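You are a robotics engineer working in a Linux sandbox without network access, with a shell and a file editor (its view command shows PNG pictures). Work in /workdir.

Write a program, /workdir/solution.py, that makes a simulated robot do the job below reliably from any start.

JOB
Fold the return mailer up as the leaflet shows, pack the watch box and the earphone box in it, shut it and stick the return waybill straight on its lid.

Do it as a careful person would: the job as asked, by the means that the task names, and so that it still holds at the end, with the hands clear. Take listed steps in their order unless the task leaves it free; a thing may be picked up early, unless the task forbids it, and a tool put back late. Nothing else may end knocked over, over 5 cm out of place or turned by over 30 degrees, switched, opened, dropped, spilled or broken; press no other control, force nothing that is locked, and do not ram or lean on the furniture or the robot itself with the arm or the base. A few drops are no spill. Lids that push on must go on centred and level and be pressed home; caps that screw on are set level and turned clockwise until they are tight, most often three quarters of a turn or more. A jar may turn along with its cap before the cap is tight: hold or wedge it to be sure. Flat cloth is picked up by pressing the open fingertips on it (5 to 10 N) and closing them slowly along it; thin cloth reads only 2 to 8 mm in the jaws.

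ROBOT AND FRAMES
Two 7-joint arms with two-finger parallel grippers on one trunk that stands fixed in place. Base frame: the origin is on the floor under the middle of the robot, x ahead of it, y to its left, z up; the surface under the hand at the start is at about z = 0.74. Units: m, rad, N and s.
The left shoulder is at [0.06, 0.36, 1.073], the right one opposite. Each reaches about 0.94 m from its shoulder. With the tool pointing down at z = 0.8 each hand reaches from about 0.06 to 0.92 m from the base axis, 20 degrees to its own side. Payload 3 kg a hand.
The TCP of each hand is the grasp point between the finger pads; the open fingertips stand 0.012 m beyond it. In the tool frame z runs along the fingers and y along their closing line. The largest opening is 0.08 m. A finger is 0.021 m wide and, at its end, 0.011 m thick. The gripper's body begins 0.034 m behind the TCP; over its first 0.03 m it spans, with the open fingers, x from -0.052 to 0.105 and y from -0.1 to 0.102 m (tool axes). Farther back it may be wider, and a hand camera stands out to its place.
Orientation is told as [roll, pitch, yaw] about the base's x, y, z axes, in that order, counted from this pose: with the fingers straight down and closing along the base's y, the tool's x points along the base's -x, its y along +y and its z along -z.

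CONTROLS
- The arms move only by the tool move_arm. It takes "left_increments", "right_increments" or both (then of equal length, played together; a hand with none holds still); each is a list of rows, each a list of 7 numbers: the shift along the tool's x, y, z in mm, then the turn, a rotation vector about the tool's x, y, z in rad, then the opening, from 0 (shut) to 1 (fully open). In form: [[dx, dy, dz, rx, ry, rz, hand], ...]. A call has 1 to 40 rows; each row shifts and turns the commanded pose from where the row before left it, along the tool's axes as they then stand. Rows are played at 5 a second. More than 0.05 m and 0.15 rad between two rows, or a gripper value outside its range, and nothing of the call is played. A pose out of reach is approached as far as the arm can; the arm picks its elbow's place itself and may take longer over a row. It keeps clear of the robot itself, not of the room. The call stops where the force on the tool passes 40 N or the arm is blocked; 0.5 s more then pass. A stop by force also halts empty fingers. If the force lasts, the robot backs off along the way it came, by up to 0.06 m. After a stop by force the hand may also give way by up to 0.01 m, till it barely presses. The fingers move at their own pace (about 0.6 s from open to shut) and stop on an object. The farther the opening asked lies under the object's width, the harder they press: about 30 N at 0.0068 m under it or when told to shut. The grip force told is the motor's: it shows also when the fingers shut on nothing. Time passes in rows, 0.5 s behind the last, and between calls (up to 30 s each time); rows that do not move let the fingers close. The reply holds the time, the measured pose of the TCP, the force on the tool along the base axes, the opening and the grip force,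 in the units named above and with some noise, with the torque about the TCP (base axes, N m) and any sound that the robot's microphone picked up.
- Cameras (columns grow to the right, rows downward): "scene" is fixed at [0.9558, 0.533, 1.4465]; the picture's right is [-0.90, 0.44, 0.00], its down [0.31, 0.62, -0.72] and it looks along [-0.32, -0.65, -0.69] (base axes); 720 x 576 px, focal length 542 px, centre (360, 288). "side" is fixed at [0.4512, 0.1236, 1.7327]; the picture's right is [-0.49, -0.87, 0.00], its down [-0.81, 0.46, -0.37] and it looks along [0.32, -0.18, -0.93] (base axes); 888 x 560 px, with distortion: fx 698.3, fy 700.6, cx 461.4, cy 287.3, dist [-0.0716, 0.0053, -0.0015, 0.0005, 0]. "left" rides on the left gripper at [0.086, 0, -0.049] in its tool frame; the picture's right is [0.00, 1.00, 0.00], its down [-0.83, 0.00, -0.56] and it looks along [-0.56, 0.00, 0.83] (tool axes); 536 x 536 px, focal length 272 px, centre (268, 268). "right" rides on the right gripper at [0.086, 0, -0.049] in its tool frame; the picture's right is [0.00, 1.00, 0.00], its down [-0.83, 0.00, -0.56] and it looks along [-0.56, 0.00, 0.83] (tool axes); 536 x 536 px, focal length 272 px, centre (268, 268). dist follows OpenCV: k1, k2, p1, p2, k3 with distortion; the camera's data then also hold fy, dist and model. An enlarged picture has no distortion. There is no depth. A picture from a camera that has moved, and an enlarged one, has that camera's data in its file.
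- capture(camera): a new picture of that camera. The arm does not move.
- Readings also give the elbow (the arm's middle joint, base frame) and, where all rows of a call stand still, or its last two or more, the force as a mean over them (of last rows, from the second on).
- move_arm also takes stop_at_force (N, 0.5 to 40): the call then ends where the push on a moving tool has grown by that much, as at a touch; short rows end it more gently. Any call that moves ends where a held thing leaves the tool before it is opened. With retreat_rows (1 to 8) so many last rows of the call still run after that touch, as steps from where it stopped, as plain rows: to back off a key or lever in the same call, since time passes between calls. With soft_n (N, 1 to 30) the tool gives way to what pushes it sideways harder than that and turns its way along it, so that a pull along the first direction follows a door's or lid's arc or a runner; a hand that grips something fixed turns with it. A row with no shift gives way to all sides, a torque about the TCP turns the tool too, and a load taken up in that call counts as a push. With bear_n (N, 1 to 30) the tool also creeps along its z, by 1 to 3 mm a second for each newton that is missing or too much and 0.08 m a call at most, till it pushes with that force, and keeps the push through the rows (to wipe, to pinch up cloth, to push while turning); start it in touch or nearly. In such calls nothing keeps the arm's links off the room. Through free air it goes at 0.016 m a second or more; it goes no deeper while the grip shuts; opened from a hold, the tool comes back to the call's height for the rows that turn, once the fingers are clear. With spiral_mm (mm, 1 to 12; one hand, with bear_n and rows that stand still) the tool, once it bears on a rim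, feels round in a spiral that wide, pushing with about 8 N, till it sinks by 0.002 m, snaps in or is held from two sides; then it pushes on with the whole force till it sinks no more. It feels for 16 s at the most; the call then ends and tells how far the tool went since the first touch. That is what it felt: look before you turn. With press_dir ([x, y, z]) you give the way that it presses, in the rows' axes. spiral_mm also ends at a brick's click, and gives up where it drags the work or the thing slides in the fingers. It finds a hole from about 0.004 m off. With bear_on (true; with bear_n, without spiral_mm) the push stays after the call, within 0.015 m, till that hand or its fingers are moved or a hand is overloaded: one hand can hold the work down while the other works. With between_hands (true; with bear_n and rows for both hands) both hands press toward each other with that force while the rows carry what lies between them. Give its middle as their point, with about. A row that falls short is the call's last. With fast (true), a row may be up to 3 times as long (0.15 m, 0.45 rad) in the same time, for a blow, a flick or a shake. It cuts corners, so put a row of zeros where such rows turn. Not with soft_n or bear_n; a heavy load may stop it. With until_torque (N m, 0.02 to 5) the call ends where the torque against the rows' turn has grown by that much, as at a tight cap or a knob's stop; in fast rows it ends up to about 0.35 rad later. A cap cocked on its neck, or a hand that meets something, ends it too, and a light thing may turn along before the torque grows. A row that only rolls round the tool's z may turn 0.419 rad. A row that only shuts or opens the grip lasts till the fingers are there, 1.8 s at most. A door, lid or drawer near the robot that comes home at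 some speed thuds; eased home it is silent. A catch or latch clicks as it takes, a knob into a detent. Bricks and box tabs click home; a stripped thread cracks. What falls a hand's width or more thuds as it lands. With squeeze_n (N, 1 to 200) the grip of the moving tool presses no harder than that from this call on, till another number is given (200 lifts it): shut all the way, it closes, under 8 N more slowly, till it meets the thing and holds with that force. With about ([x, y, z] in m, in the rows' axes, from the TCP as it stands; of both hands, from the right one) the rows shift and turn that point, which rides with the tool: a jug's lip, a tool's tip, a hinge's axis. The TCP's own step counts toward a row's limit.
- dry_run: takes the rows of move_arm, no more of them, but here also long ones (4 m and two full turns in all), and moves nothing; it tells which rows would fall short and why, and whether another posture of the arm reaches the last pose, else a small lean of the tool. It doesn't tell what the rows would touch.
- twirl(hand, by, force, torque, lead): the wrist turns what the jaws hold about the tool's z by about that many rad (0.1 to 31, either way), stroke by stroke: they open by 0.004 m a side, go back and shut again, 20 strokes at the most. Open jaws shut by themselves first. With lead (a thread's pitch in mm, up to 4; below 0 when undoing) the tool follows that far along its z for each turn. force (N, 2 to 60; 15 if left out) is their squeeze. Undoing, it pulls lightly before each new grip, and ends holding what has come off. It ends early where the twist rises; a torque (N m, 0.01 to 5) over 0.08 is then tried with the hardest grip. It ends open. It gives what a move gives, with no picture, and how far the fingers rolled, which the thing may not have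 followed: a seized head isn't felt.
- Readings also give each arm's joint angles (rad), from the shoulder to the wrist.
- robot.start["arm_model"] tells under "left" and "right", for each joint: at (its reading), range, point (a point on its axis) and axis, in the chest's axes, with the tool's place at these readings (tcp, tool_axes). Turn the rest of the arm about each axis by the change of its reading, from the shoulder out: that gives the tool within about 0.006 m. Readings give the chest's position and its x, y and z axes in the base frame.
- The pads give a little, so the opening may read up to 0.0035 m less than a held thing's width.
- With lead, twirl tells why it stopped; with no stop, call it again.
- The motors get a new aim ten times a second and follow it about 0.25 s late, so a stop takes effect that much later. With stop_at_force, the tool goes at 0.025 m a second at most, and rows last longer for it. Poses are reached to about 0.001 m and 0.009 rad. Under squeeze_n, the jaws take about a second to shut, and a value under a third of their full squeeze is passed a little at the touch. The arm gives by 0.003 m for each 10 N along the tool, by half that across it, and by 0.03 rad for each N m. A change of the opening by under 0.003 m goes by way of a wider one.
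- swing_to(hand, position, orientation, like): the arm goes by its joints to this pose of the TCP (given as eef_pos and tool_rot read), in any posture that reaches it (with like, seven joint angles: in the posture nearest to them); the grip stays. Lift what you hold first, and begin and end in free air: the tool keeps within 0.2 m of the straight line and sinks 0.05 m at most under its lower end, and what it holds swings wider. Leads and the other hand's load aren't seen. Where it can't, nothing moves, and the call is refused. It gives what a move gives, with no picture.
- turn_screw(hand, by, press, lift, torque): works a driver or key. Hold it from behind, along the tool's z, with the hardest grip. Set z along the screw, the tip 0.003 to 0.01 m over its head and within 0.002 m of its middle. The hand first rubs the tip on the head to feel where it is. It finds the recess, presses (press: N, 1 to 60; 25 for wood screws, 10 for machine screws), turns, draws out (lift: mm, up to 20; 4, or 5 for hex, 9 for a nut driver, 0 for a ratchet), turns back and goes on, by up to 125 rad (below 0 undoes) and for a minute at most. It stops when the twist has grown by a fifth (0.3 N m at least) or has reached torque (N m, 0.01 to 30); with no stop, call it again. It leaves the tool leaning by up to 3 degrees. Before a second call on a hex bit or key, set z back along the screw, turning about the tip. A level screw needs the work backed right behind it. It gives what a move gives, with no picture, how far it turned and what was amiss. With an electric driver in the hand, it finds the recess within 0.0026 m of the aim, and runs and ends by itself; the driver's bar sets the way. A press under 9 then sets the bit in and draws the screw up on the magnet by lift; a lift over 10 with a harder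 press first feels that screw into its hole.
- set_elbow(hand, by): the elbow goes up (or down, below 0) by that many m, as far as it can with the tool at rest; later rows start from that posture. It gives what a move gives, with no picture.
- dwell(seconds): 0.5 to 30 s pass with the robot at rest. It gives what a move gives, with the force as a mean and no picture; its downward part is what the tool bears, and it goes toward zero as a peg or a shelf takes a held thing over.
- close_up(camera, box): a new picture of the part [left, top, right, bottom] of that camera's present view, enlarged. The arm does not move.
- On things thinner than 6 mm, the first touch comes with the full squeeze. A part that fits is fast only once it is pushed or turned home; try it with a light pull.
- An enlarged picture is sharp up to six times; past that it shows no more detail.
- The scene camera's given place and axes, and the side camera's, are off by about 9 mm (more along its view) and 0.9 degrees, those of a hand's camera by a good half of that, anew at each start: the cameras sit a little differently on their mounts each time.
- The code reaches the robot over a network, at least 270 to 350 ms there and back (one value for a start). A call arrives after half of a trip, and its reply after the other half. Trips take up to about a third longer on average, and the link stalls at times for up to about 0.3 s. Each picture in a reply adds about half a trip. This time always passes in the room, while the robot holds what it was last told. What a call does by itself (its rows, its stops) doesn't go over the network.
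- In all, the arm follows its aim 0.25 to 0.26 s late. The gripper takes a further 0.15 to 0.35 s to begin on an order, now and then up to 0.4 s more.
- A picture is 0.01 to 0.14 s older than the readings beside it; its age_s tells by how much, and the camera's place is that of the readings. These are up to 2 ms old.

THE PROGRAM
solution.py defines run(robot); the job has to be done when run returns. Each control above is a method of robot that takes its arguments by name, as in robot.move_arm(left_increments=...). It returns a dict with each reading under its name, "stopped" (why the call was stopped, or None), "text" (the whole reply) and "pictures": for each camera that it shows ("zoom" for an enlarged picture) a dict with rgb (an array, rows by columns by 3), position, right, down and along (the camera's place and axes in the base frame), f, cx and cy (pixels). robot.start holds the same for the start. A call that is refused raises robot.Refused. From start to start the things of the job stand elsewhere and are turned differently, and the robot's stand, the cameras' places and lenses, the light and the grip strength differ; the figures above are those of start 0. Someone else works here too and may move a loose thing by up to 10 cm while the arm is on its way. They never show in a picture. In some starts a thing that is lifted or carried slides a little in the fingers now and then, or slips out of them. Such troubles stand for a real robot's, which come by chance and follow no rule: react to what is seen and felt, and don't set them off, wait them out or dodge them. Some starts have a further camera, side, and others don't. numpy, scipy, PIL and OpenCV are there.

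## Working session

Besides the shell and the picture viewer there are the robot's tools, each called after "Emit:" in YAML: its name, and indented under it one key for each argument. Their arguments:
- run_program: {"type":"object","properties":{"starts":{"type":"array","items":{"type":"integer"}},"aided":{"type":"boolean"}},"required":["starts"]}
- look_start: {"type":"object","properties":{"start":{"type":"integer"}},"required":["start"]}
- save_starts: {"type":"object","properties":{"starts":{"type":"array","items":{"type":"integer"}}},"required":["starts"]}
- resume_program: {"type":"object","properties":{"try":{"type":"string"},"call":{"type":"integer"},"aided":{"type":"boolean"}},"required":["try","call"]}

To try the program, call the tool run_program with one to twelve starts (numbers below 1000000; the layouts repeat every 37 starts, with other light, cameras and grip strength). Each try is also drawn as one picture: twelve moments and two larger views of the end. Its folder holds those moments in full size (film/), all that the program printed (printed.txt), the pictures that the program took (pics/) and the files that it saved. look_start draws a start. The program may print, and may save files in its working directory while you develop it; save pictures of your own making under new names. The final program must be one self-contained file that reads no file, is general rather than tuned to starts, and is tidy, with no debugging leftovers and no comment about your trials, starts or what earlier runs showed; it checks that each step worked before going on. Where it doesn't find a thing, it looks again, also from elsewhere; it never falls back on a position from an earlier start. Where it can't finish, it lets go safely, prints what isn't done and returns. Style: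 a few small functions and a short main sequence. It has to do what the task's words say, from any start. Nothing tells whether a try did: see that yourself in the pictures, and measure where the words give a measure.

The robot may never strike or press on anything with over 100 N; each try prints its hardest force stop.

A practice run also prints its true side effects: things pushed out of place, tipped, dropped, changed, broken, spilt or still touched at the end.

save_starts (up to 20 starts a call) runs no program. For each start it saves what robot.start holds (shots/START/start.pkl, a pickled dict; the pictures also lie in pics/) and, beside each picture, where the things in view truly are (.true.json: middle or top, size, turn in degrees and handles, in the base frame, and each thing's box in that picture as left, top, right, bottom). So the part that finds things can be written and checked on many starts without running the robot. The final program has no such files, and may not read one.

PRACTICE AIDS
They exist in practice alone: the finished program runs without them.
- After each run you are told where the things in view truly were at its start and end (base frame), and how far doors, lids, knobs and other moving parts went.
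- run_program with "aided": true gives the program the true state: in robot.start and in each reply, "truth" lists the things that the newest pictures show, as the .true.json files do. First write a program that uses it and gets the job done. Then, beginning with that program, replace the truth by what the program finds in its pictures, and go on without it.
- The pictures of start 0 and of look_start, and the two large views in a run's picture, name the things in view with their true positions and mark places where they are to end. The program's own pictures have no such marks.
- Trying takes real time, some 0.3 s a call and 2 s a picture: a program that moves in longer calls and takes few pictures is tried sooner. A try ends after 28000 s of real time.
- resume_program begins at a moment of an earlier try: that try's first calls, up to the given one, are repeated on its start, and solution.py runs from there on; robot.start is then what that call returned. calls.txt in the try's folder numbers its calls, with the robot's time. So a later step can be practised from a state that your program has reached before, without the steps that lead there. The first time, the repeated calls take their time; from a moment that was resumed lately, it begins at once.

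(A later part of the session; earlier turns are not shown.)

Emit:
run_program:
  starts: [17,2,9,21,0,14]
  aided: true

```text
start 17: the program ran to its end; ended at 934 s after 372 calls; force stops 0; side effects: none; picture: runs/066_start17/film.png
truly, at the start (base frame, m): return mailer middle [0.496, -0.049, 0.741], turned -85.0 degrees; watch box middle [0.57, 0.255, 0.749], turned -16.0 degrees; return mailer inside top [0.5, -0.049, 0.743], turned -85.0 degrees; earphone box middle [0.752, 0.164, 0.749], turned -120.0 degrees; return waybill middle [0.515, -0.358, 0.815], turned -88.0 degrees; return mailer left back ear middle [0.576, 0.086, 0.741], turned to 0.0 degrees (shut 90.0, open 0.0); return mailer left lid wing middle [0.67, 0.083, 0.741], turned to 0.0 degrees (shut 90.0, open 0.0); return mailer left inner wall middle [0.477, 0.154, 0.741], turned to 0.0 degrees (shut 90.0, open 0.0); return mailer left wall top middle [0.48, 0.12, 0.741], turned to 0.0 degrees (shut 90.0, open 0.0); return mailer left outer wall middle [0.484, 0.086, 0.741], turned to 0.0 degrees (shut 90.0, open 0.0); label feeder middle [0.547, -0.357, 0.777], turned -88.0 degrees; return mailer right inner wall middle [0.514, -0.252, 0.741], turned to 0.0 degrees (shut 90.0, open 0.0); return mailer right wall top middle [0.511, -0.218, 0.741], turned to 0.0 degrees (shut 90.0, open 0.0); return mailer lid middle [0.68, -0.032, 0.741], turned to -0.0 degrees (shut 90.0, open 0.0); return mailer right outer wall middle [0.508, -0.183, 0.741], turned to 0.0 degrees (shut 90.0, open 0.0); return mailer back wall middle [0.589, -0.04, 0.741], turned to -0.0 degrees (shut 90.0, open 0.0)
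truly, at the end (base frame, m): return mailer middle [0.539, 0.117, 0.741], turned -90.0 degrees; watch box middle [0.57, 0.258, 0.749], turned -14.0 degrees; return mailer inside top [0.543, 0.117, 0.743], turned -90.0 degrees; earphone box middle [0.752, 0.164, 0.749], turned -120.0 degrees; return waybill middle [0.515, -0.358, 0.815], turned -88.0 degrees; return mailer right inner wall middle [0.539, 0.005, 0.807], turned to 57.3 degrees (shut 90.0, open 0.0); return mailer left wall top middle [0.539, 0.217, 0.805], turned to 77.3 degrees (shut 90.0, open 0.0); return mailer right lid wing middle [0.611, 0.002, 0.865], turned to -1.1 degrees (shut 90.0, open 0.0); return mailer left inner wall middle [0.539, 0.214, 0.775], turned to 101.9 degrees (shut 90.0, open 0.0); return mailer left outer wall middle [0.539, 0.221, 0.773], turned to 89.7 degrees (shut 90.0, open 0.0); return mailer right wall top middle [0.539, -0.025, 0.794], turned to 53.4 degrees (shut 90.0, open 0.0); return mailer front wall middle [0.474, 0.117, 0.773], turned to 83.4 degrees (shut 90.0, open 0.0); return mailer right front ear middle [0.502, 0.016, 0.775], turned to 87.3 degrees (shut 90.0, open 0.0); return mailer right back ear middle [0.576, 0.014, 0.774], turned to 83.8 degrees (shut 90.0, open 0.0); return mailer right outer wall middle [0.539, -0.006, 0.766], turned to 50.4 degrees (shut 90.0, open 0.0); return mailer left back ear middle [0.575, 0.217, 0.774], turned to 89.5 degrees (shut 90.0, open 0.0)
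truly, parts that move: return mailer left back ear turns from 90 (shut) to 0 (open) degrees: 0 at the start, -18.3 to 90 on the way, 89.5 at the end; return mailer left lid wing turns from 90 (shut) to 0 (open) degrees: 0 at the start, -1 to 0.2 on the way, -0.7 at the end; return mailer left inner wall turns from 90 (shut) to 0 (open) degrees: 0 at the start, 0 to 114.7 on the way, 101.9 at the end; return mailer left wall top turns from 90 (shut) to 0 (open) degrees: 0 at the start, -0.4 to 79.6 on the way, 77.3 at the end; return mailer left outer wall turns from 90 (shut) to 0 (open) degrees: 0 at the start, -1.5 to 90.4 on the way, 89.7 at the end; return mailer right inner wall turns from 90 (shut) to 0 (open) degrees: 0 at the start, 0 to 97.7 on the way, 57.3 at the end; return mailer right wall top turns from 90 (shut) to 0 (open) degrees: 0 at the start, 0 to 95.9 on the way, 53.4 at the end; return mailer lid turns from 90 (shut) to 0 (open) degrees: -0 at the start, -0.4 to 1.5 on the way, -0.1 at the end
TROUBLE 760s #294 stopped in row 7 (right hand): the held thing left the tool; the commanded pose is now the measured one ['roll_side_wall:1023', 'sea
TROUBLE 847s #334 stopped in row 10 (right hand): the held thing left the tool; the commanded pose is now the measured one ['roll_side_wall:1023', 'se
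TROUBLE 922s #365 stopped in row 8 (right hand): the held thing left the tool; the commanded pose is now the measured one ['roll_side_wall:1023', 'sea
TROUBLE 929s #369 an arm fell short ['roll_side_wall:1007', 'hold:777', 'find:690', 'park:680', 'go:347', 'move:266']
Not done: locking the right wall, packing the earphone box, packing the watch box, folding the tuck flap, folding the right wing, folding the left win

start 2: the program ran to its end; ended at 1411 s after 577 calls; force stops 4, the hardest at 50 N; side effects: return box lid is still touched; return box flap is still touched; picture: runs/066_start2/film.png
truly, at the start (base frame, m): return mailer middle [0.473, 0.023, 0.741], turned -97.0 degrees; watch box middle [0.385, 0.329, 0.749], turned 9.0 degrees; return mailer inside top [0.477, 0.023, 0.743], turned -97.0 degrees; earphone box middle [0.608, 0.309, 0.749], turned -155.0 degrees; return waybill middle [0.398, -0.351, 0.815], turned -68.0 degrees; return mailer left inner wall middle [0.497, 0.226, 0.741], turned to 0.0 degrees (shut 90.0, open 0.0); return mailer left wall top middle [0.493, 0.192, 0.741], turned to 0.0 degrees (shut 90.0, open 0.0); return mailer left outer wall middle [0.489, 0.157, 0.741], turned to 0.0 degrees (shut 90.0, open 0.0); return mailer left back ear middle [0.579, 0.139, 0.741], turned to 0.0 degrees (shut 90.0, open 0.0); return mailer right lid wing middle [0.643, -0.114, 0.741], turned to 0.0 degrees (shut 90.0, open 0.0); return mailer left front ear middle [0.397, 0.16, 0.741], turned to -0.0 degrees (shut 90.0, open 0.0); return mailer right back ear middle [0.549, -0.114, 0.741], turned to 0.0 degrees (shut 90.0, open 0.0); return mailer lid middle [0.656, 0.001, 0.741], turned to -0.0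 degrees (shut 90.0, open 0.0); return mailer back wall middle [0.565, 0.012, 0.741], turned to -0.0 degrees (shut 90.0, open 0.0); return mailer left lid wing middle [0.671, 0.116, 0.741], turned to 0.0 degrees (shut 90.0, open 0.0); return mailer tuck flap middle [0.743, -0.009, 0.741], turned to -0.0 degrees (shut 90.0, open 0.0)
truly, at the end (base frame, m): return mailer middle [0.464, -0.033, 0.742], turned -91.0 degrees; watch box middle [0.455, -0.032, 0.771], turned -92.0 degrees; return mailer inside top [0.468, -0.033, 0.743], turned -91.0 degrees; earphone box middle [0.472, -0.033, 0.752], turned 179.0 degrees; return waybill middle [0.398, -0.351, 0.815], turned -68.0 degrees; return mailer tuck flap middle [0.459, -0.033, 0.894], turned to 115.3 degrees (shut 90.0, open 0.0); return mailer lid middle [0.501, -0.034, 0.86], turned to 21.8 degrees (shut 90.0, open 0.0); return mailer left lid wing middle [0.481, 0.054, 0.852], turned to 101.0 degrees (shut 90.0, open 0.0); return mailer right lid wing middle [0.477, -0.122, 0.852], turned to 99.3 degrees (shut 90.0, open 0.0); return mailer back wall middle [0.525, -0.035, 0.773], turned to 91.2 degrees (shut 90.0, open 0.0); return mailer left wall top middle [0.467, 0.067, 0.806], turned to 75.5 degrees (shut 90.0, open 0.0); return mailer front wall middle [0.402, -0.032, 0.773], turned to 89.4 degrees (shut 90.0, open 0.0); return mailer right inner wall middle [0.462, -0.14, 0.803], turned to 96.7 degrees (shut 90.0, open 0.0); return mailer left inner wall middle [0.467, 0.063, 0.775], turned to 103.7 degrees (shut 90.0, open 0.0); return mailer left outer wall middle [0.467, 0.07, 0.773], turned to 89.7 degrees (shut 90.0, open 0.0); return mailer right front ear middle [0.428, -0.132, 0.772], turned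 to 90.8 degrees (shut 90.0, open 0.0)
truly, parts that move: return mailer left inner wall turns from 90 (shut) to 0 (open) degrees: 0 at the start, 0 to 118.2 on the way, 103.7 at the end; return mailer left wall top turns from 90 (shut) to 0 (open) degrees: 0 at the start, -0.4 to 79.5 on the way, 75.5 at the end; return mailer left outer wall turns from 90 (shut) to 0 (open) degrees: 0 at the start, -1.8 to 90.4 on the way, 89.7 at the end; return mailer left back ear turns from 90 (shut) to 0 (open) degrees: 0 at the start, -18.6 to 90 on the way, 89.5 at the end; return mailer right lid wing turns from 90 (shut) to 0 (open) degrees: 0 at the start, -1.5 to 172 on the way, 99.3 at the end; return mailer left front ear turns from 90 (shut) to 0 (open) degrees: -0 at the start, -0.6 to 90 on the way, 89.6 at the end; return mailer right back ear turns from 90 (shut) to 0 (open) degrees: 0 at the start, -18.6 to 91.2 on the way, 89.6 at the end; return mailer lid turns from 90 (shut) to 0 (open) degrees: -0 at the start, -1.4 to 22 on the way, 21.8 at the end
TROUBLE 778s #306 the wall has sprung open again ['roll_side_wall:1025']
TROUBLE 894s #354 an arm fell short ['pack:1080', 'make_room:1049', 'find_way:741', 'find:690', 'park:680', 'go:347', 'move:266']
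TROUBLE 1300s #531 stopped in row 16 (right hand): the force on the tool passed its limit at 43 N (the readings are from after the stop); the commande
TROUBLE 1334s #545 stopped in row 16 (right hand): the force on the tool passed its limit at 43 N (the readings are from after the stop); the commande
TROUBLE 1373s #561 stopped in row 16 (right hand): the force on the tool passed its limit at 50 N (the readings are from after the stop); the commande
TROUBLE 1411s #577 stopped in row 17 (right hand): the force on the tool passed its limit at 40 N (the readings are from after the stop); the commande
stopped

start 9: the program ran to its end; ended at 1137 s after 452 calls; force stops 0; side effects: return buds on the floor; return buds was dropped, not set down; picture: runs/066_start9/film.png
truly, at the start (base frame, m): return mailer middle [0.57, -0.094, 0.741], turned -114.0 degrees; watch box middle [0.533, 0.163, 0.749], turned 2.0 degrees; return mailer inside top [0.573, -0.096, 0.743], turned -114.0 degrees; earphone box middle [0.805, 0.052, 0.749], turned 159.0 degrees; return waybill middle [0.674, -0.464, 0.815], turned -53.0 degrees; return mailer right inner wall middle [0.486, -0.28, 0.741], turned to 0.0 degrees (shut 90.0, open 0.0); return mailer right wall top middle [0.5, -0.249, 0.741], turned to 0.0 degrees (shut 90.0, open 0.0); return mailer right outer wall middle [0.514, -0.217, 0.741], turned to 0.0 degrees (shut 90.0, open 0.0); return mailer right front ear middle [0.434, -0.172, 0.741], turned to -0.0 degrees (shut 90.0, open 0.0); return mailer right back ear middle [0.601, -0.248, 0.741], turned to 0.0 degrees (shut 90.0, open 0.0); return mailer left inner wall middle [0.654, 0.092, 0.741], turned to 0.0 degrees (shut 90.0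, open 0.0); label feeder middle [0.699, -0.445, 0.777], turned -53.0 degrees; return mailer left wall top middle [0.64, 0.061, 0.741], turned to 0.0 degrees (shut 90.0, open 0.0); return mailer right lid wing middle [0.691, -0.276, 0.741], turned to 0.0 degrees (shut 90.0, open 0.0); return mailer left outer wall middle [0.626, 0.029, 0.741], turned to 0.0 degrees (shut 90.0, open 0.0); return mailer left front ear middle [0.539, 0.06, 0.741], turned to -0.0 degrees (shut 90.0, open 0.0)
truly, at the end (base frame, m): return mailer middle [0.506, -0.048, 0.741], turned -90.0 degrees; watch box middle [0.535, 0.185, 0.749], turned -2.0 degrees; return mailer inside top [0.51, -0.048, 0.743], turned -90.0 degrees; earphone box middle [0.447, 0.362, 0.009], turned 135.0 degrees; return waybill middle [0.674, -0.464, 0.815], turned -53.0 degrees; return mailer right lid wing middle [0.578, -0.164, 0.865], turned to -1.1 degrees (shut 90.0, open 0.0); return mailer right wall top middle [0.506, -0.191, 0.794], turned to 50.2 degrees (shut 90.0, open 0.0); label feeder middle [0.699, -0.445, 0.777], turned -53.0 degrees; return mailer right inner wall middle [0.506, -0.16, 0.805], turned to 63.7 degrees (shut 90.0, open 0.0); return mailer left front ear middle [0.471, 0.052, 0.773], turned to 89.5 degrees (shut 90.0, open 0.0); return mailer left outer wall middle [0.506, 0.055, 0.773], turned to 89.7 degrees (shut 90.0, open 0.0); return mailer right outer wall middle [0.506, -0.172, 0.766], turned to 50.8 degrees (shut 90.0, open 0.0); return mailer left wall top middle [0.506, 0.052, 0.805], turned to 77.8 degrees (shut 90.0, open 0.0); return mailer left inner wall middle [0.506, 0.048, 0.775], turned to 101.4 degrees (shut 90.0, open 0.0); return mailer right back ear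 middle [0.543, -0.152, 0.774], turned to 83.5 degrees (shut 90.0, open 0.0); return mailer left back ear middle [0.543, 0.052, 0.774], turned to 89.5 degrees (shut 90.0, open 0.0)
truly, parts that move: return mailer right inner wall turns from 90 (shut) to 0 (open) degrees: 0 at the start, 0 to 108.1 on the way, 63.7 at the end; return mailer right wall top turns from 90 (shut) to 0 (open) degrees: 0 at the start, 0 to 90.9 on the way, 50.2 at the end; return mailer right outer wall turns from 90 (shut) to 0 (open) degrees: 0 at the start, 0 to 89.8 on the way, 50.8 at the end; return mailer right front ear turns from 90 (shut) to 0 (open) degrees: -0 at the start, -0 to 89.6 on the way, 86.8 at the end; return mailer right back ear turns from 90 (shut) to 0 (open) degrees: 0 at the start, -18.2 to 89.6 on the way, 83.5 at the end; return mailer left inner wall turns from 90 (shut) to 0 (open) degrees: 0 at the start, 0 to 116.5 on the way, 101.4 at the end; return mailer left wall top turns from 90 (shut) to 0 (open) degrees: 0 at the start, -0.4 to 79.7 on the way, 77.8 at the end; return mailer right lid wing turns from 90 (shut) to 0 (open) degrees: 0 at the start, -1.4 to 1.1 on the way, -1.1 at the end
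TROUBLE 542s #201 an arm fell short ['fold_ears:940', 'work_way:905', 'find_way:741', 'find:690', 'park:680', 'go:347', 'move:266']
TROUBLE 761s #281 the wall has sprung open again ['roll_side_wall:1025']
TROUBLE 958s #370 the mailer has been moved ['pack:1093', 'approach:701']
TROUBLE 1043s #410 the earphone box is not in the jaws ['pack:1091']
TROUBLE 1090s #431 the earphone box is not in the jaws ['pack:1091']
TROUBLE 1136s #452 the earphone box is not in the jaws ['pack:1091']
stopped

start 21: the program ran to its end; ended at 1457 s after 575 calls; force stops 0; side effects: none; picture: runs/066_start21/film.png
truly, at the start (base frame, m): return mailer middle [0.557, 0.044, 0.741], turned -90.0 degrees; watch box middle [0.499, 0.354, 0.749], turned 91.0 degrees; return mailer inside top [0.561, 0.044, 0.743], turned -90.0 degrees; earphone box middle [0.827, 0.243, 0.749], turned -148.0 degrees; return waybill middle [0.709, -0.242, 0.815], turned -80.0 degrees; return mailer right inner wall middle [0.555, -0.16, 0.741], turned to 0.0 degrees (shut 90.0, open 0.0); return mailer right wall top middle [0.556, -0.126, 0.741], turned to 0.0 degrees (shut 90.0, open 0.0); label feeder middle [0.741, -0.237, 0.777], turned -80.0 degrees; return mailer right outer wall middle [0.556, -0.091, 0.741], turned to 0.0 degrees (shut 90.0, open 0.0); return mailer right back ear middle [0.648, -0.084, 0.741], turned to 0.0 degrees (shut 90.0, open 0.0); return mailer left inner wall middle [0.559, 0.248, 0.741], turned to 0.0 degrees (shut 90.0, open 0.0); return mailer left wall top middle [0.559, 0.214, 0.741], turned to 0.0 degrees (shut 90.0, open 0.0); return mailer right front ear middle [0.464, -0.083, 0.741], turned to -0.0 degrees (shut 90.0, open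 0.0); return mailer left outer wall middle [0.558, 0.179, 0.741], turned to 0.0 degrees (shut 90.0, open 0.0); return mailer right lid wing middle [0.742, -0.073, 0.741], turned to 0.0 degrees (shut 90.0, open 0.0); return mailer left back ear middle [0.65, 0.171, 0.741], turned to 0.0 degrees (shut 90.0, open 0.0)
truly, at the end (base frame, m): return waybill middle [0.497, 0.022, 0.804], turned -88.0 degrees; lock lead middle [0.568, -0.434, 0.743]; return mailer left wall top middle [0.498, 0.12, 0.805], turned to 76.1 degrees (shut 90.0, open 0.0); return mailer right wall top middle [0.501, -0.08, 0.805], turned to 79.1 degrees (shut 90.0, open 0.0); label feeder middle [0.74, -0.237, 0.777], turned -80.0 degrees; barrel plug middle [0.684, -0.41, 0.746], turned -90.0 degrees; return mailer left outer wall middle [0.498, 0.124, 0.773], turned to 89.7 degrees (shut 90.0, open 0.0); return mailer right outer wall middle [0.501, -0.083, 0.773], turned to 89.7 degrees (shut 90.0, open 0.0); return mailer left inner wall middle [0.498, 0.117, 0.775], turned to 103.1 degrees (shut 90.0, open 0.0); return mailer right lid wing middle [0.502, -0.072, 0.779], turned to 89.1 degrees (shut 90.0, open 0.0); return mailer right inner wall middle [0.501, -0.076, 0.775], turned to 100.1 degrees (shut 90.0, open 0.0); return mailer right front ear middle [0.463, -0.08, 0.775], turned to 89.9 degrees (shut 90.0, open 0.0); return mailer left front ear middle [0.46, 0.12, 0.775], turned to 89.6 degrees (shut 90.0, open 0.0); barrel plug middle [0.684, -0.457, 0.746], turned -90.0 degrees; lock lead middle [0.568, -0.53, 0.743]; barrel plug middle [0.684, -0.506, 0.746], turned -90.0 degrees
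truly, parts that move: return mailer right inner wall turns from 90 (shut) to 0 (open) degrees: 0 at the start, 0 to 105.1 on the way, 100.1 at the end; return mailer right wall top turns from 90 (shut) to 0 (open) degrees: 0 at the start, 0 to 90.1 on the way, 79.1 at the end; return mailer right outer wall turns from 90 (shut) to 0 (open) degrees: 0 at the start, -0.2 to 89.8 on the way, 89.7 at the end; return mailer right back ear turns from 90 (shut) to 0 (open) degrees: 0 at the start, -20 to 89.6 on the way, 89.6 at the end; return mailer left inner wall turns from 90 (shut) to 0 (open) degrees: 0 at the start, 0 to 117.8 on the way, 103.1 at the end; return mailer left wall top turns from 90 (shut) to 0 (open) degrees: 0 at the start, -0.4 to 79.9 on the way, 76.1 at the end; return mailer right front ear turns from 90 (shut) to 0 (open) degrees: -0 at the start, -0 to 89.9 on the way, 89.9 at the end; return mailer left outer wall turns from 90 (shut) to 0 (open) degrees: 0 at the start, -2 to 90.4 on the way, 89.7 at the end
TROUBLE 812s #311 the wall has sprung open again ['roll_side_wall:1025']
TROUBLE 932s #360 an arm fell short ['pack:1080', 'make_room:1049', 'find_way:741', 'find:690', 'park:680', 'go:347', 'move:266']

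start 0: the program ran to its end; ended at 930 s after 372 calls; force stops 0; side effects: none; picture: runs/066_start0/film.png
truly, at the start (base frame, m): return mailer middle [0.68, -0.09, 0.741], turned 127.0 degrees; watch box middle [0.6, 0.166, 0.749], turned 156.0 degrees; return mailer inside top [0.677, -0.092, 0.743], turned 127.0 degrees; earphone box middle [0.859, 0.243, 0.749], turned -158.0 degrees; return waybill middle [0.744, -0.408, 0.815], turned -79.0 degrees; return mailer left lid wing middle [0.599, -0.293, 0.741], turned to 0.0 degrees (shut 90.0, open 0.0); return mailer right inner wall middle [0.558, 0.075, 0.741], turned to 0.0 degrees (shut 90.0, open 0.0); return mailer tuck flap middle [0.461, -0.252, 0.741], turned to -0.0 degrees (shut 90.0, open 0.0); return mailer lid middle [0.532, -0.199, 0.741], turned to -0.0 degrees (shut 90.0, open 0.0); return mailer right wall top middle [0.579, 0.047, 0.741], turned to 0.0 degrees (shut 90.0, open 0.0); return mailer left back ear middle [0.682, -0.246, 0.741], turned to 0.0 degrees (shut 90.0, open 0.0); return mailer back wall middle [0.605, -0.145, 0.741], turned to -0.0 degrees (shut 90.0, open 0.0); return mailer right outer wall middle [0.599, 0.019, 0.741], turned to 0.0 degrees (shut 90.0, open 0.0); label feeder middle [0.776, -0.402, 0.777], turned -79.0 degrees; return mailer right front ear middle [0.678, 0.067, 0.741], turned to -0.0 degrees (shut 90.0, open 0.0); return mailer right back ear middle [0.53, -0.042, 0.741], turned to 0.0 degrees (shut 90.0, open 0.0)
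truly, at the end (base frame, m): return mailer middle [0.561, -0.083, 0.741], turned -88.0 degrees; watch box middle [0.667, 0.179, 0.749], turned 158.0 degrees; return mailer inside top [0.565, -0.083, 0.743], turned -88.0 degrees; earphone box middle [0.859, 0.243, 0.749], turned -158.0 degrees; return waybill middle [0.744, -0.408, 0.815], turned -79.0 degrees; return mailer left lid wing middle [0.647, 0.036, 0.862], turned to 0.1 degrees (shut 90.0, open 0.0); return mailer right lid wing middle [0.656, -0.195, 0.862], turned to 0.1 degrees (shut 90.0, open 0.0); return mailer left wall top middle [0.556, 0.061, 0.794], turned to 31.2 degrees (shut 90.0, open 0.0); return mailer left inner wall middle [0.557, 0.035, 0.813], turned to 66.3 degrees (shut 90.0, open 0.0); return mailer right inner wall middle [0.568, -0.287, 0.742], turned to 0.1 degrees (shut 90.0, open 0.0); label feeder middle [0.776, -0.402, 0.777], turned -79.0 degrees; lock lead middle [0.618, -0.534, 0.743]; return mailer right wall top middle [0.567, -0.253, 0.742], turned to 0.0 degrees (shut 90.0, open 0.0); return mailer right back ear middle [0.635, -0.208, 0.771], turned to -0.9 degrees (shut 90.0, open 0.0); barrel plug middle [0.734, -0.51, 0.746], turned -90.0 degrees; return mailer left back ear middle [0.6, 0.024, 0.777], turned to 77.4 degrees (shut 90.0, open 0.0)
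truly, parts that move: return mailer left lid wing turns from 90 (shut) to 0 (open) degrees: 0 at the start, 0 to 0.3 on the way, 0.1 at the end; return mailer right inner wall turns from 90 (shut) to 0 (open) degrees: 0 at the start, 0 to 0.1 on the way, 0.1 at the end; return mailer tuck flap turns from 90 (shut) to 0 (open) degrees: -0 at the start, -0 to 1 on the way, 0.8 at the end; return mailer lid turns from 90 (shut) to 0 (open) degrees: -0 at the start, -0.4 to 1.4 on the way, 0.4 at the end; return mailer right wall top turns from 90 (shut) to 0 (open) degrees: 0 at the start, -0.1 to 0.1 on the way, 0 at the end; return mailer left back ear turns from 90 (shut) to 0 (open) degrees: 0 at the start, -11.8 to 89.6 on the way, 77.4 at the end; return mailer back wall turns from 90 (shut) to 0 (open) degrees: -0 at the start, -0 to 141.6 on the way, 76.3 at the end; return mailer right outer wall turns from 90 (shut) to 0 (open) degrees: 0 at the start, -1.4 to 1.7 on the way, 0.2 at the end
TROUBLE 656s #247 stopped in row 5 (left hand): the held thing left the tool; the commanded pose is now the measured one ['roll_side_wall:1023', 'seat
TROUBLE 714s #279 an arm fell short ['roll_side_wall:1010', 'nudge_back_wall:1000', 'visit:355', 'go:347', 'move:266']
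TROUBLE 812s #323 stopped in row 4 (left hand): the held thing left the tool; the commanded pose is now the measured one ['roll_side_wall:1023', 'seat
TROUBLE 907s #364 stopped in row 4 (left hand): the held thing left the tool; the commanded pose is now the measured one ['roll_side_wall:1023', 'seat
Not done: locking the left wall, folding the right ears, raising the right wall, locking the right wall, packing the earphone box, packing the watch b

start 14: the program ran to its end; ended at 891 s after 344 calls; force stops 2, the hardest at 55 N; side effects: none; picture: runs/066_start14/film.png
truly, at the start (base frame, m): return mailer middle [0.467, -0.16, 0.741], turned -78.0 degrees; watch box middle [0.51, 0.178, 0.749], turned 9.0 degrees; return mailer inside top [0.471, -0.159, 0.743], turned -78.0 degrees; earphone box middle [0.661, 0.112, 0.749], turned -177.0 degrees; return waybill middle [0.6, -0.396, 0.815], turned -108.0 degrees; label feeder middle [0.631, -0.406, 0.777], turned -108.0 degrees; return mailer right inner wall middle [0.51, -0.36, 0.741], turned to 0.0 degrees (shut 90.0, open 0.0); return mailer right wall top middle [0.503, -0.326, 0.741], turned to 0.0 degrees (shut 90.0, open 0.0); return mailer left inner wall middle [0.423, 0.039, 0.741], turned to 0.0 degrees (shut 90.0, open 0.0); return mailer right outer wall middle [0.496, -0.292, 0.741], turned to 0.0 degrees (shut 90.0, open 0.0); return mailer left wall top middle [0.43, 0.006, 0.741], turned to 0.0 degrees (shut 90.0, open 0.0); return mailer left back ear middle [0.529, -0.016, 0.741], turned to 0.0 degrees (shut 90.0, open 0.0); return mailer right back ear middle [0.584, -0.265, 0.741], turned to 0.0 degrees (shut 90.0, open 0.0); return mailer left outer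 wall middle [0.438, -0.028, 0.741], turned to 0.0 degrees (shut 90.0, open 0.0); return mailer right front ear middle [0.404, -0.304, 0.741], turned to -0.0 degrees (shut 90.0, open 0.0); return mailer left lid wing middle [0.623, -0.008, 0.741], turned to 0.0 degrees (shut 90.0, open 0.0)
truly, at the end (base frame, m): return mailer middle [0.544, 0.074, 0.741], turned -90.0 degrees; watch box middle [0.52, 0.228, 0.749], turned 1.0 degrees; return mailer inside top [0.548, 0.074, 0.743], turned -90.0 degrees; earphone box middle [0.665, 0.111, 0.749], turned -178.0 degrees; return waybill middle [0.6, -0.396, 0.815], turned -108.0 degrees; return mailer right lid wing middle [0.633, -0.042, 0.862], turned to 7.8 degrees (shut 90.0, open 0.0); return mailer left lid wing middle [0.637, 0.189, 0.861], turned to 0.3 degrees (shut 90.0, open 0.0); return mailer left wall top middle [0.545, 0.225, 0.786], turned to 49.4 degrees (shut 90.0, open 0.0); return mailer left inner wall middle [0.544, 0.199, 0.805], turned to 59.9 degrees (shut 90.0, open 0.0); label feeder middle [0.631, -0.406, 0.777], turned -108.0 degrees; return mailer right inner wall middle [0.542, -0.13, 0.742], turned to 0.1 degrees (shut 90.0, open 0.0); return mailer right wall top middle [0.542, -0.096, 0.742], turned to 0.2 degrees (shut 90.0, open 0.0); return mailer right back ear middle [0.589, -0.036, 0.778], turned to 69.3 degrees (shut 90.0, open 0.0); return mailer left outer wall middle [0.544, 0.202, 0.762], turned to 40.5 degrees (shut 90.0, open 0.0); return mailer left back ear middle [0.589, 0.178, 0.778], turned to 80.8 degrees (shut 90.0, open 0.0); return mailer right outer wall middle [0.543, -0.061, 0.742], turned to 0.1 degrees (shut 90.0, open 0.0)
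truly, parts that move: return mailer right inner wall turns from 90 (shut) to 0 (open) degrees: 0 at the start, 0 to 0.1 on the way, 0.1 at the end; return mailer right wall top turns from 90 (shut) to 0 (open) degrees: 0 at the start, 0 to 0.3 on the way, 0.2 at the end; return mailer left inner wall turns from 90 (shut) to 0 (open) degrees: 0 at the start, 0 to 108.4 on the way, 59.9 at the end; return mailer right outer wall turns from 90 (shut) to 0 (open) degrees: 0 at the start, 0 to 1.3 on the way, 0.1 at the end; return mailer left wall top turns from 90 (shut) to 0 (open) degrees: 0 at the start, -0.4 to 89.4 on the way, 49.4 at the end; return mailer left back ear turns from 90 (shut) to 0 (open) degrees: 0 at the start, -24.2 to 89.6 on the way, 80.8 at the end; return mailer right back ear turns from 90 (shut) to 0 (open) degrees: 0 at the start, -24.2 to 69.3 on the way, 69.3 at the end; return mailer left outer wall turns from 90 (shut) to 0 (open) degrees: 0 at the start, -1.9 to 89.8 on the way, 40.5 at the end
TROUBLE 242s #94 stopped in row 6 (left hand): the force on the tool passed its limit at 40 N (the readings are from after the stop); the commanded po
TROUBLE 552s #210 an arm fell short ['fold_ears:940', 'work_way:905', 'find_way:741', 'find:690', 'park:680', 'go:347', 'move:266']
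TROUBLE 616s #246 stopped in row 7 (left hand): the force on the tool passed its limit at 55 N (the readings are from after the stop); the commanded p
Not done: raising the right wall, locking the right wall, packing the earphone box, packing the watch box, folding the tuck flap, folding the right wi
```

```bash
cd /workdir; ls; wc -l src/*.py; cat /tmp/dry_all.txt | tail -50; ls runs | tail -20
```

```text
bak
dev
mk
pics
runs
shots
solution.py
src
start0
   94 src/a_base.py
  266 src/b_robot.py
  298 src/c_see.py
  159 src/d_job.py
  226 src/e_fold.py
  163 src/f_shut.py
   64 src/m.py
  102 src/z_dev.py
 1372 total
0 E485 888s [0.27, 33.13]   (575,-130) (560,-120) (560,-70)[81, 163, -19] (560,-70)[103, 212, -19] (560,-10) (540,-130) drag[-63.   9.] (540,-130)
     raising the front wall: watch box -2 finger [635. 121. 766.   9.]
     raising the back wall: watch box -4 finger [613. 136. 764.   9.]
1 E385 872s [0.22, 14.71]  ('pack:1080>make_room:1049>find_way:741>find:690>park:680', ['linkA', 'body']) (475,50) (525,50) (545,160) (505,20) (505,0)
2 E285 1008s [0.0, 33.13] ('raise_back_wall:893>carry:794>hold:783>approach:699', (0.0, 'l4'))  (375,0) (445,0) (495,10) (525,110) (505,-10) (505,-40)
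3 E385 844s [0.2, 14.11]  ('pack:1080>make_room:1049>find_way:741>find:690>park:680', ['linkA', 'body']) (475,60) (525,60) (545,160) (505,20) (505,10)
4 E385 891s [0.16, 15.08]  ('pack:1080>make_room:1049>find_way:741>find:690>park:680', ['linkA', 'body']) (475,40) (525,40) (545,160) (505,20) (505,0)
5 E285 940s [0.02, 33.13] ('stick_waybill:1192', (0.02, 'r4'))  (375,-40) (445,-40) (495,-30) (525,40) (505,-20) (505,-40)
6 E385 853s [0.16, 16.42]  ('fold_ears:965', ['neck', 'linkA']) (475,-130)[37, -1, 46] (475,-130)[33, -1, 54] (525,-120)[32, -18, 30] (525,-80)[53, 59, -8] (525,-80)[73, 133, -8] (545,-10) (505,-80) drag[-53.  27.] (505,-80)
7 E335 862s [0.19, 33.13]   (425,-130) (495,-130) (525,-60)[51, 52, -19] (525,-30)[138, 57, -19] (545,0) (505,-80)
     raising the back wall: watch box -15 finger [480. 142. 752.   8.]
8 E385 920s [0.19, 30.35]   (475,-60) (525,-60) (525,-50) (545,40) (505,-20) (505,-40)
9 E435 846s [0.19, 28.7]   (525,-110) (525,-60)[92, 75, -15] (525,-60)[92, 162, -15] (545,0) (505,-70) drag[-61.  25.] (505,-70)
     raising the back wall: watch box -14 finger [480. 142. 753.   8.]
10 E385 890s [0.18, 33.13]   (475,-40) (525,-40) (525,-30) (545,100) (505,-10) (505,-40)
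11 E285 926s [0.12, 33.13]   (375,-90) (445,-80) (495,-50) (525,60) (505,-90) (505,-70)
     raising the front wall: feeder 5 body
12 E335 931s [0.11, 33.13]   (425,-10)[24, 64, -8] (425,-10)[22, 90, -8] (495,-10) (525,0) (545,140) (505,20) (505,-40)
13 E335 921s [0.15, 33.13]   (425,-30) (495,-30) (525,-20) (545,70) (505,0) (505,-40)
14 E335 873s [0.07, 27.84]   (425,-100) (495,-70)[50, 11, -18] (525,-70)[29, 3, -18] (525,-70)[29, 29, -18] (545,70)[48, 10, -19] (505,-40) (505,-50)
15 E335 935s [0.07, 33.13]   (425,10) (495,10)[48, -18, 18] (525,30) (545,160) (505,20) (505,-10)
16 E385 901s [0.16, 33.13]   (475,-10)[24, 92, -7] (475,-10)[24, 94, -7] (525,-10) (545,130) (505,10) (505,-40)
17 E335 924s [0.16, 33.13]   (425,-40) (495,-40) (525,-30) (545,110)[52, 101, 3] (505,-10) drag[-39.  11.] (505,-40)
18 E385 882s [0.2, 33.13]   (475,-40) (525,-40) (525,-30) (545,100) (505,-10) (505,-40)
19 E435 892s [0.22, 33.13]   (525,-40) (545,80) (505,-10) (505,-40)
20 E335 92s [0.0, 33.13] ('raise_back_wall:893>carry:794>hold:783>approach:699', (0.0, 'l4'))  (425,50) (495,50)
     creasing the back wall: the arms cannot make this move raise_back_wall:893>carry:794>hold:783>approach:699>leap:333 [147.7, -35.43, 261.59]
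21 E435 649s [0.21, 33.13]   (525,0) (545,140) (505,20) drag[-31.   5.] (505,20)
     packing the watch box: the arms cannot make this move pack:1096 [20.1, -3.52, 218.56]
22 E435 663s [0.21, 33.13]   (525,0) (525,-10) (545,140) (505,20) (505,-30)
     packing the watch box: the arms cannot make this move pack:1096 [20.47, -3.62, 214.52]
23 E335 883s [0.16, 25.79]   (425,-80) (495,-80) (525,-80)[86, -4, 15] (525,-80)[86, -4, 16] (545,10) (505,-80) (505,-70)
     raising the back wall: earphone box 0 finger [578. 126. 764.   9.]
24 E435 906s [0.24, 33.13]   (525,20) (545,160) (505,20) (505,-10)
25 E335 912s [0.17, 33.13]   (425,-60) (495,-60) (525,-30) (525,-10) (545,70) (505,-10) (505,-40)
26 E385 834s [0.17, 30.56]   (475,-130)[55, -18, 39] (475,-130)[58, -18, 39] (525,-130)[49, -18, 6] (525,-70)[52, -18, 20] (525,-50)[128, -18, 14] (545,-40) (505,-70)
     raising the back wall: earphone box -19 finger [480. 132. 747.   8.]
27 E335 910s [0.14, 33.13]   (425,-50) (495,-50) (525,-50) (545,50) (505,-10) (505,-40)
28 E335 952s [0.11, 33.13]   (425,-10) (495,-10) (525,-10) (545,110) (505,-10) drag[-25.   2.] (505,-40)
29 E435 825s [0.12, 29.35]   (525,-70) (545,10) (505,-40)
30 E335 864s [0.18, 28.08]   (425,-80) (495,-80) (525,-70) (545,60) (505,-80) (505,-70)
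31 E385 830s [0.16, 17.94]  ('fold_ears:965', ['neck', 'wristB']) (475,-110) (525,-110) (525,-80)[86, 72, -15] (525,-80)[86, 126, -15] (545,-20) (505,-60)
32 E285 905s [0.12, 33.13]   (375,-70) (445,-70) (495,-10) (495,10) (525,40) (505,-20)
33 E335 935s [0.11, 33.13]   (425,10) (495,10) (525,20) (545,160)[41, 32, -4] (505,20) (505,0)
34 E285 997s [0.07, 33.13]   (375,-30) (445,-30) (495,-30) (525,90) (505,-10) drag[-41.  10.] (505,-40)
35 E435 829s [0.17, 14.32]  ('fold_ears:965', ['neck', 'linkA']) (525,-130)[66, 28, -10] (525,-130)[94, 130, -10] (525,-80)[95, 95, -19] (525,-80)[135, 128, -19] (545,-30) (505,-110)
     raising the front wall: watch box 0 finger [553.  92. 757.   8.]
36 E335 892s [0.17, 28.0]   (425,-90) (495,-80) (525,-70) (545,20) (505,-40) drag[-60.  19.] (505,-40)
057_start2
058_start2
059_start2
060_start2
061_start2
062_start21
063_start0
063_start14
063_start17
063_start2
063_start21
063_start9
064_start17
065_start17
066_start0
066_start14
066_start17
066_start2
066_start21
066_start9
```

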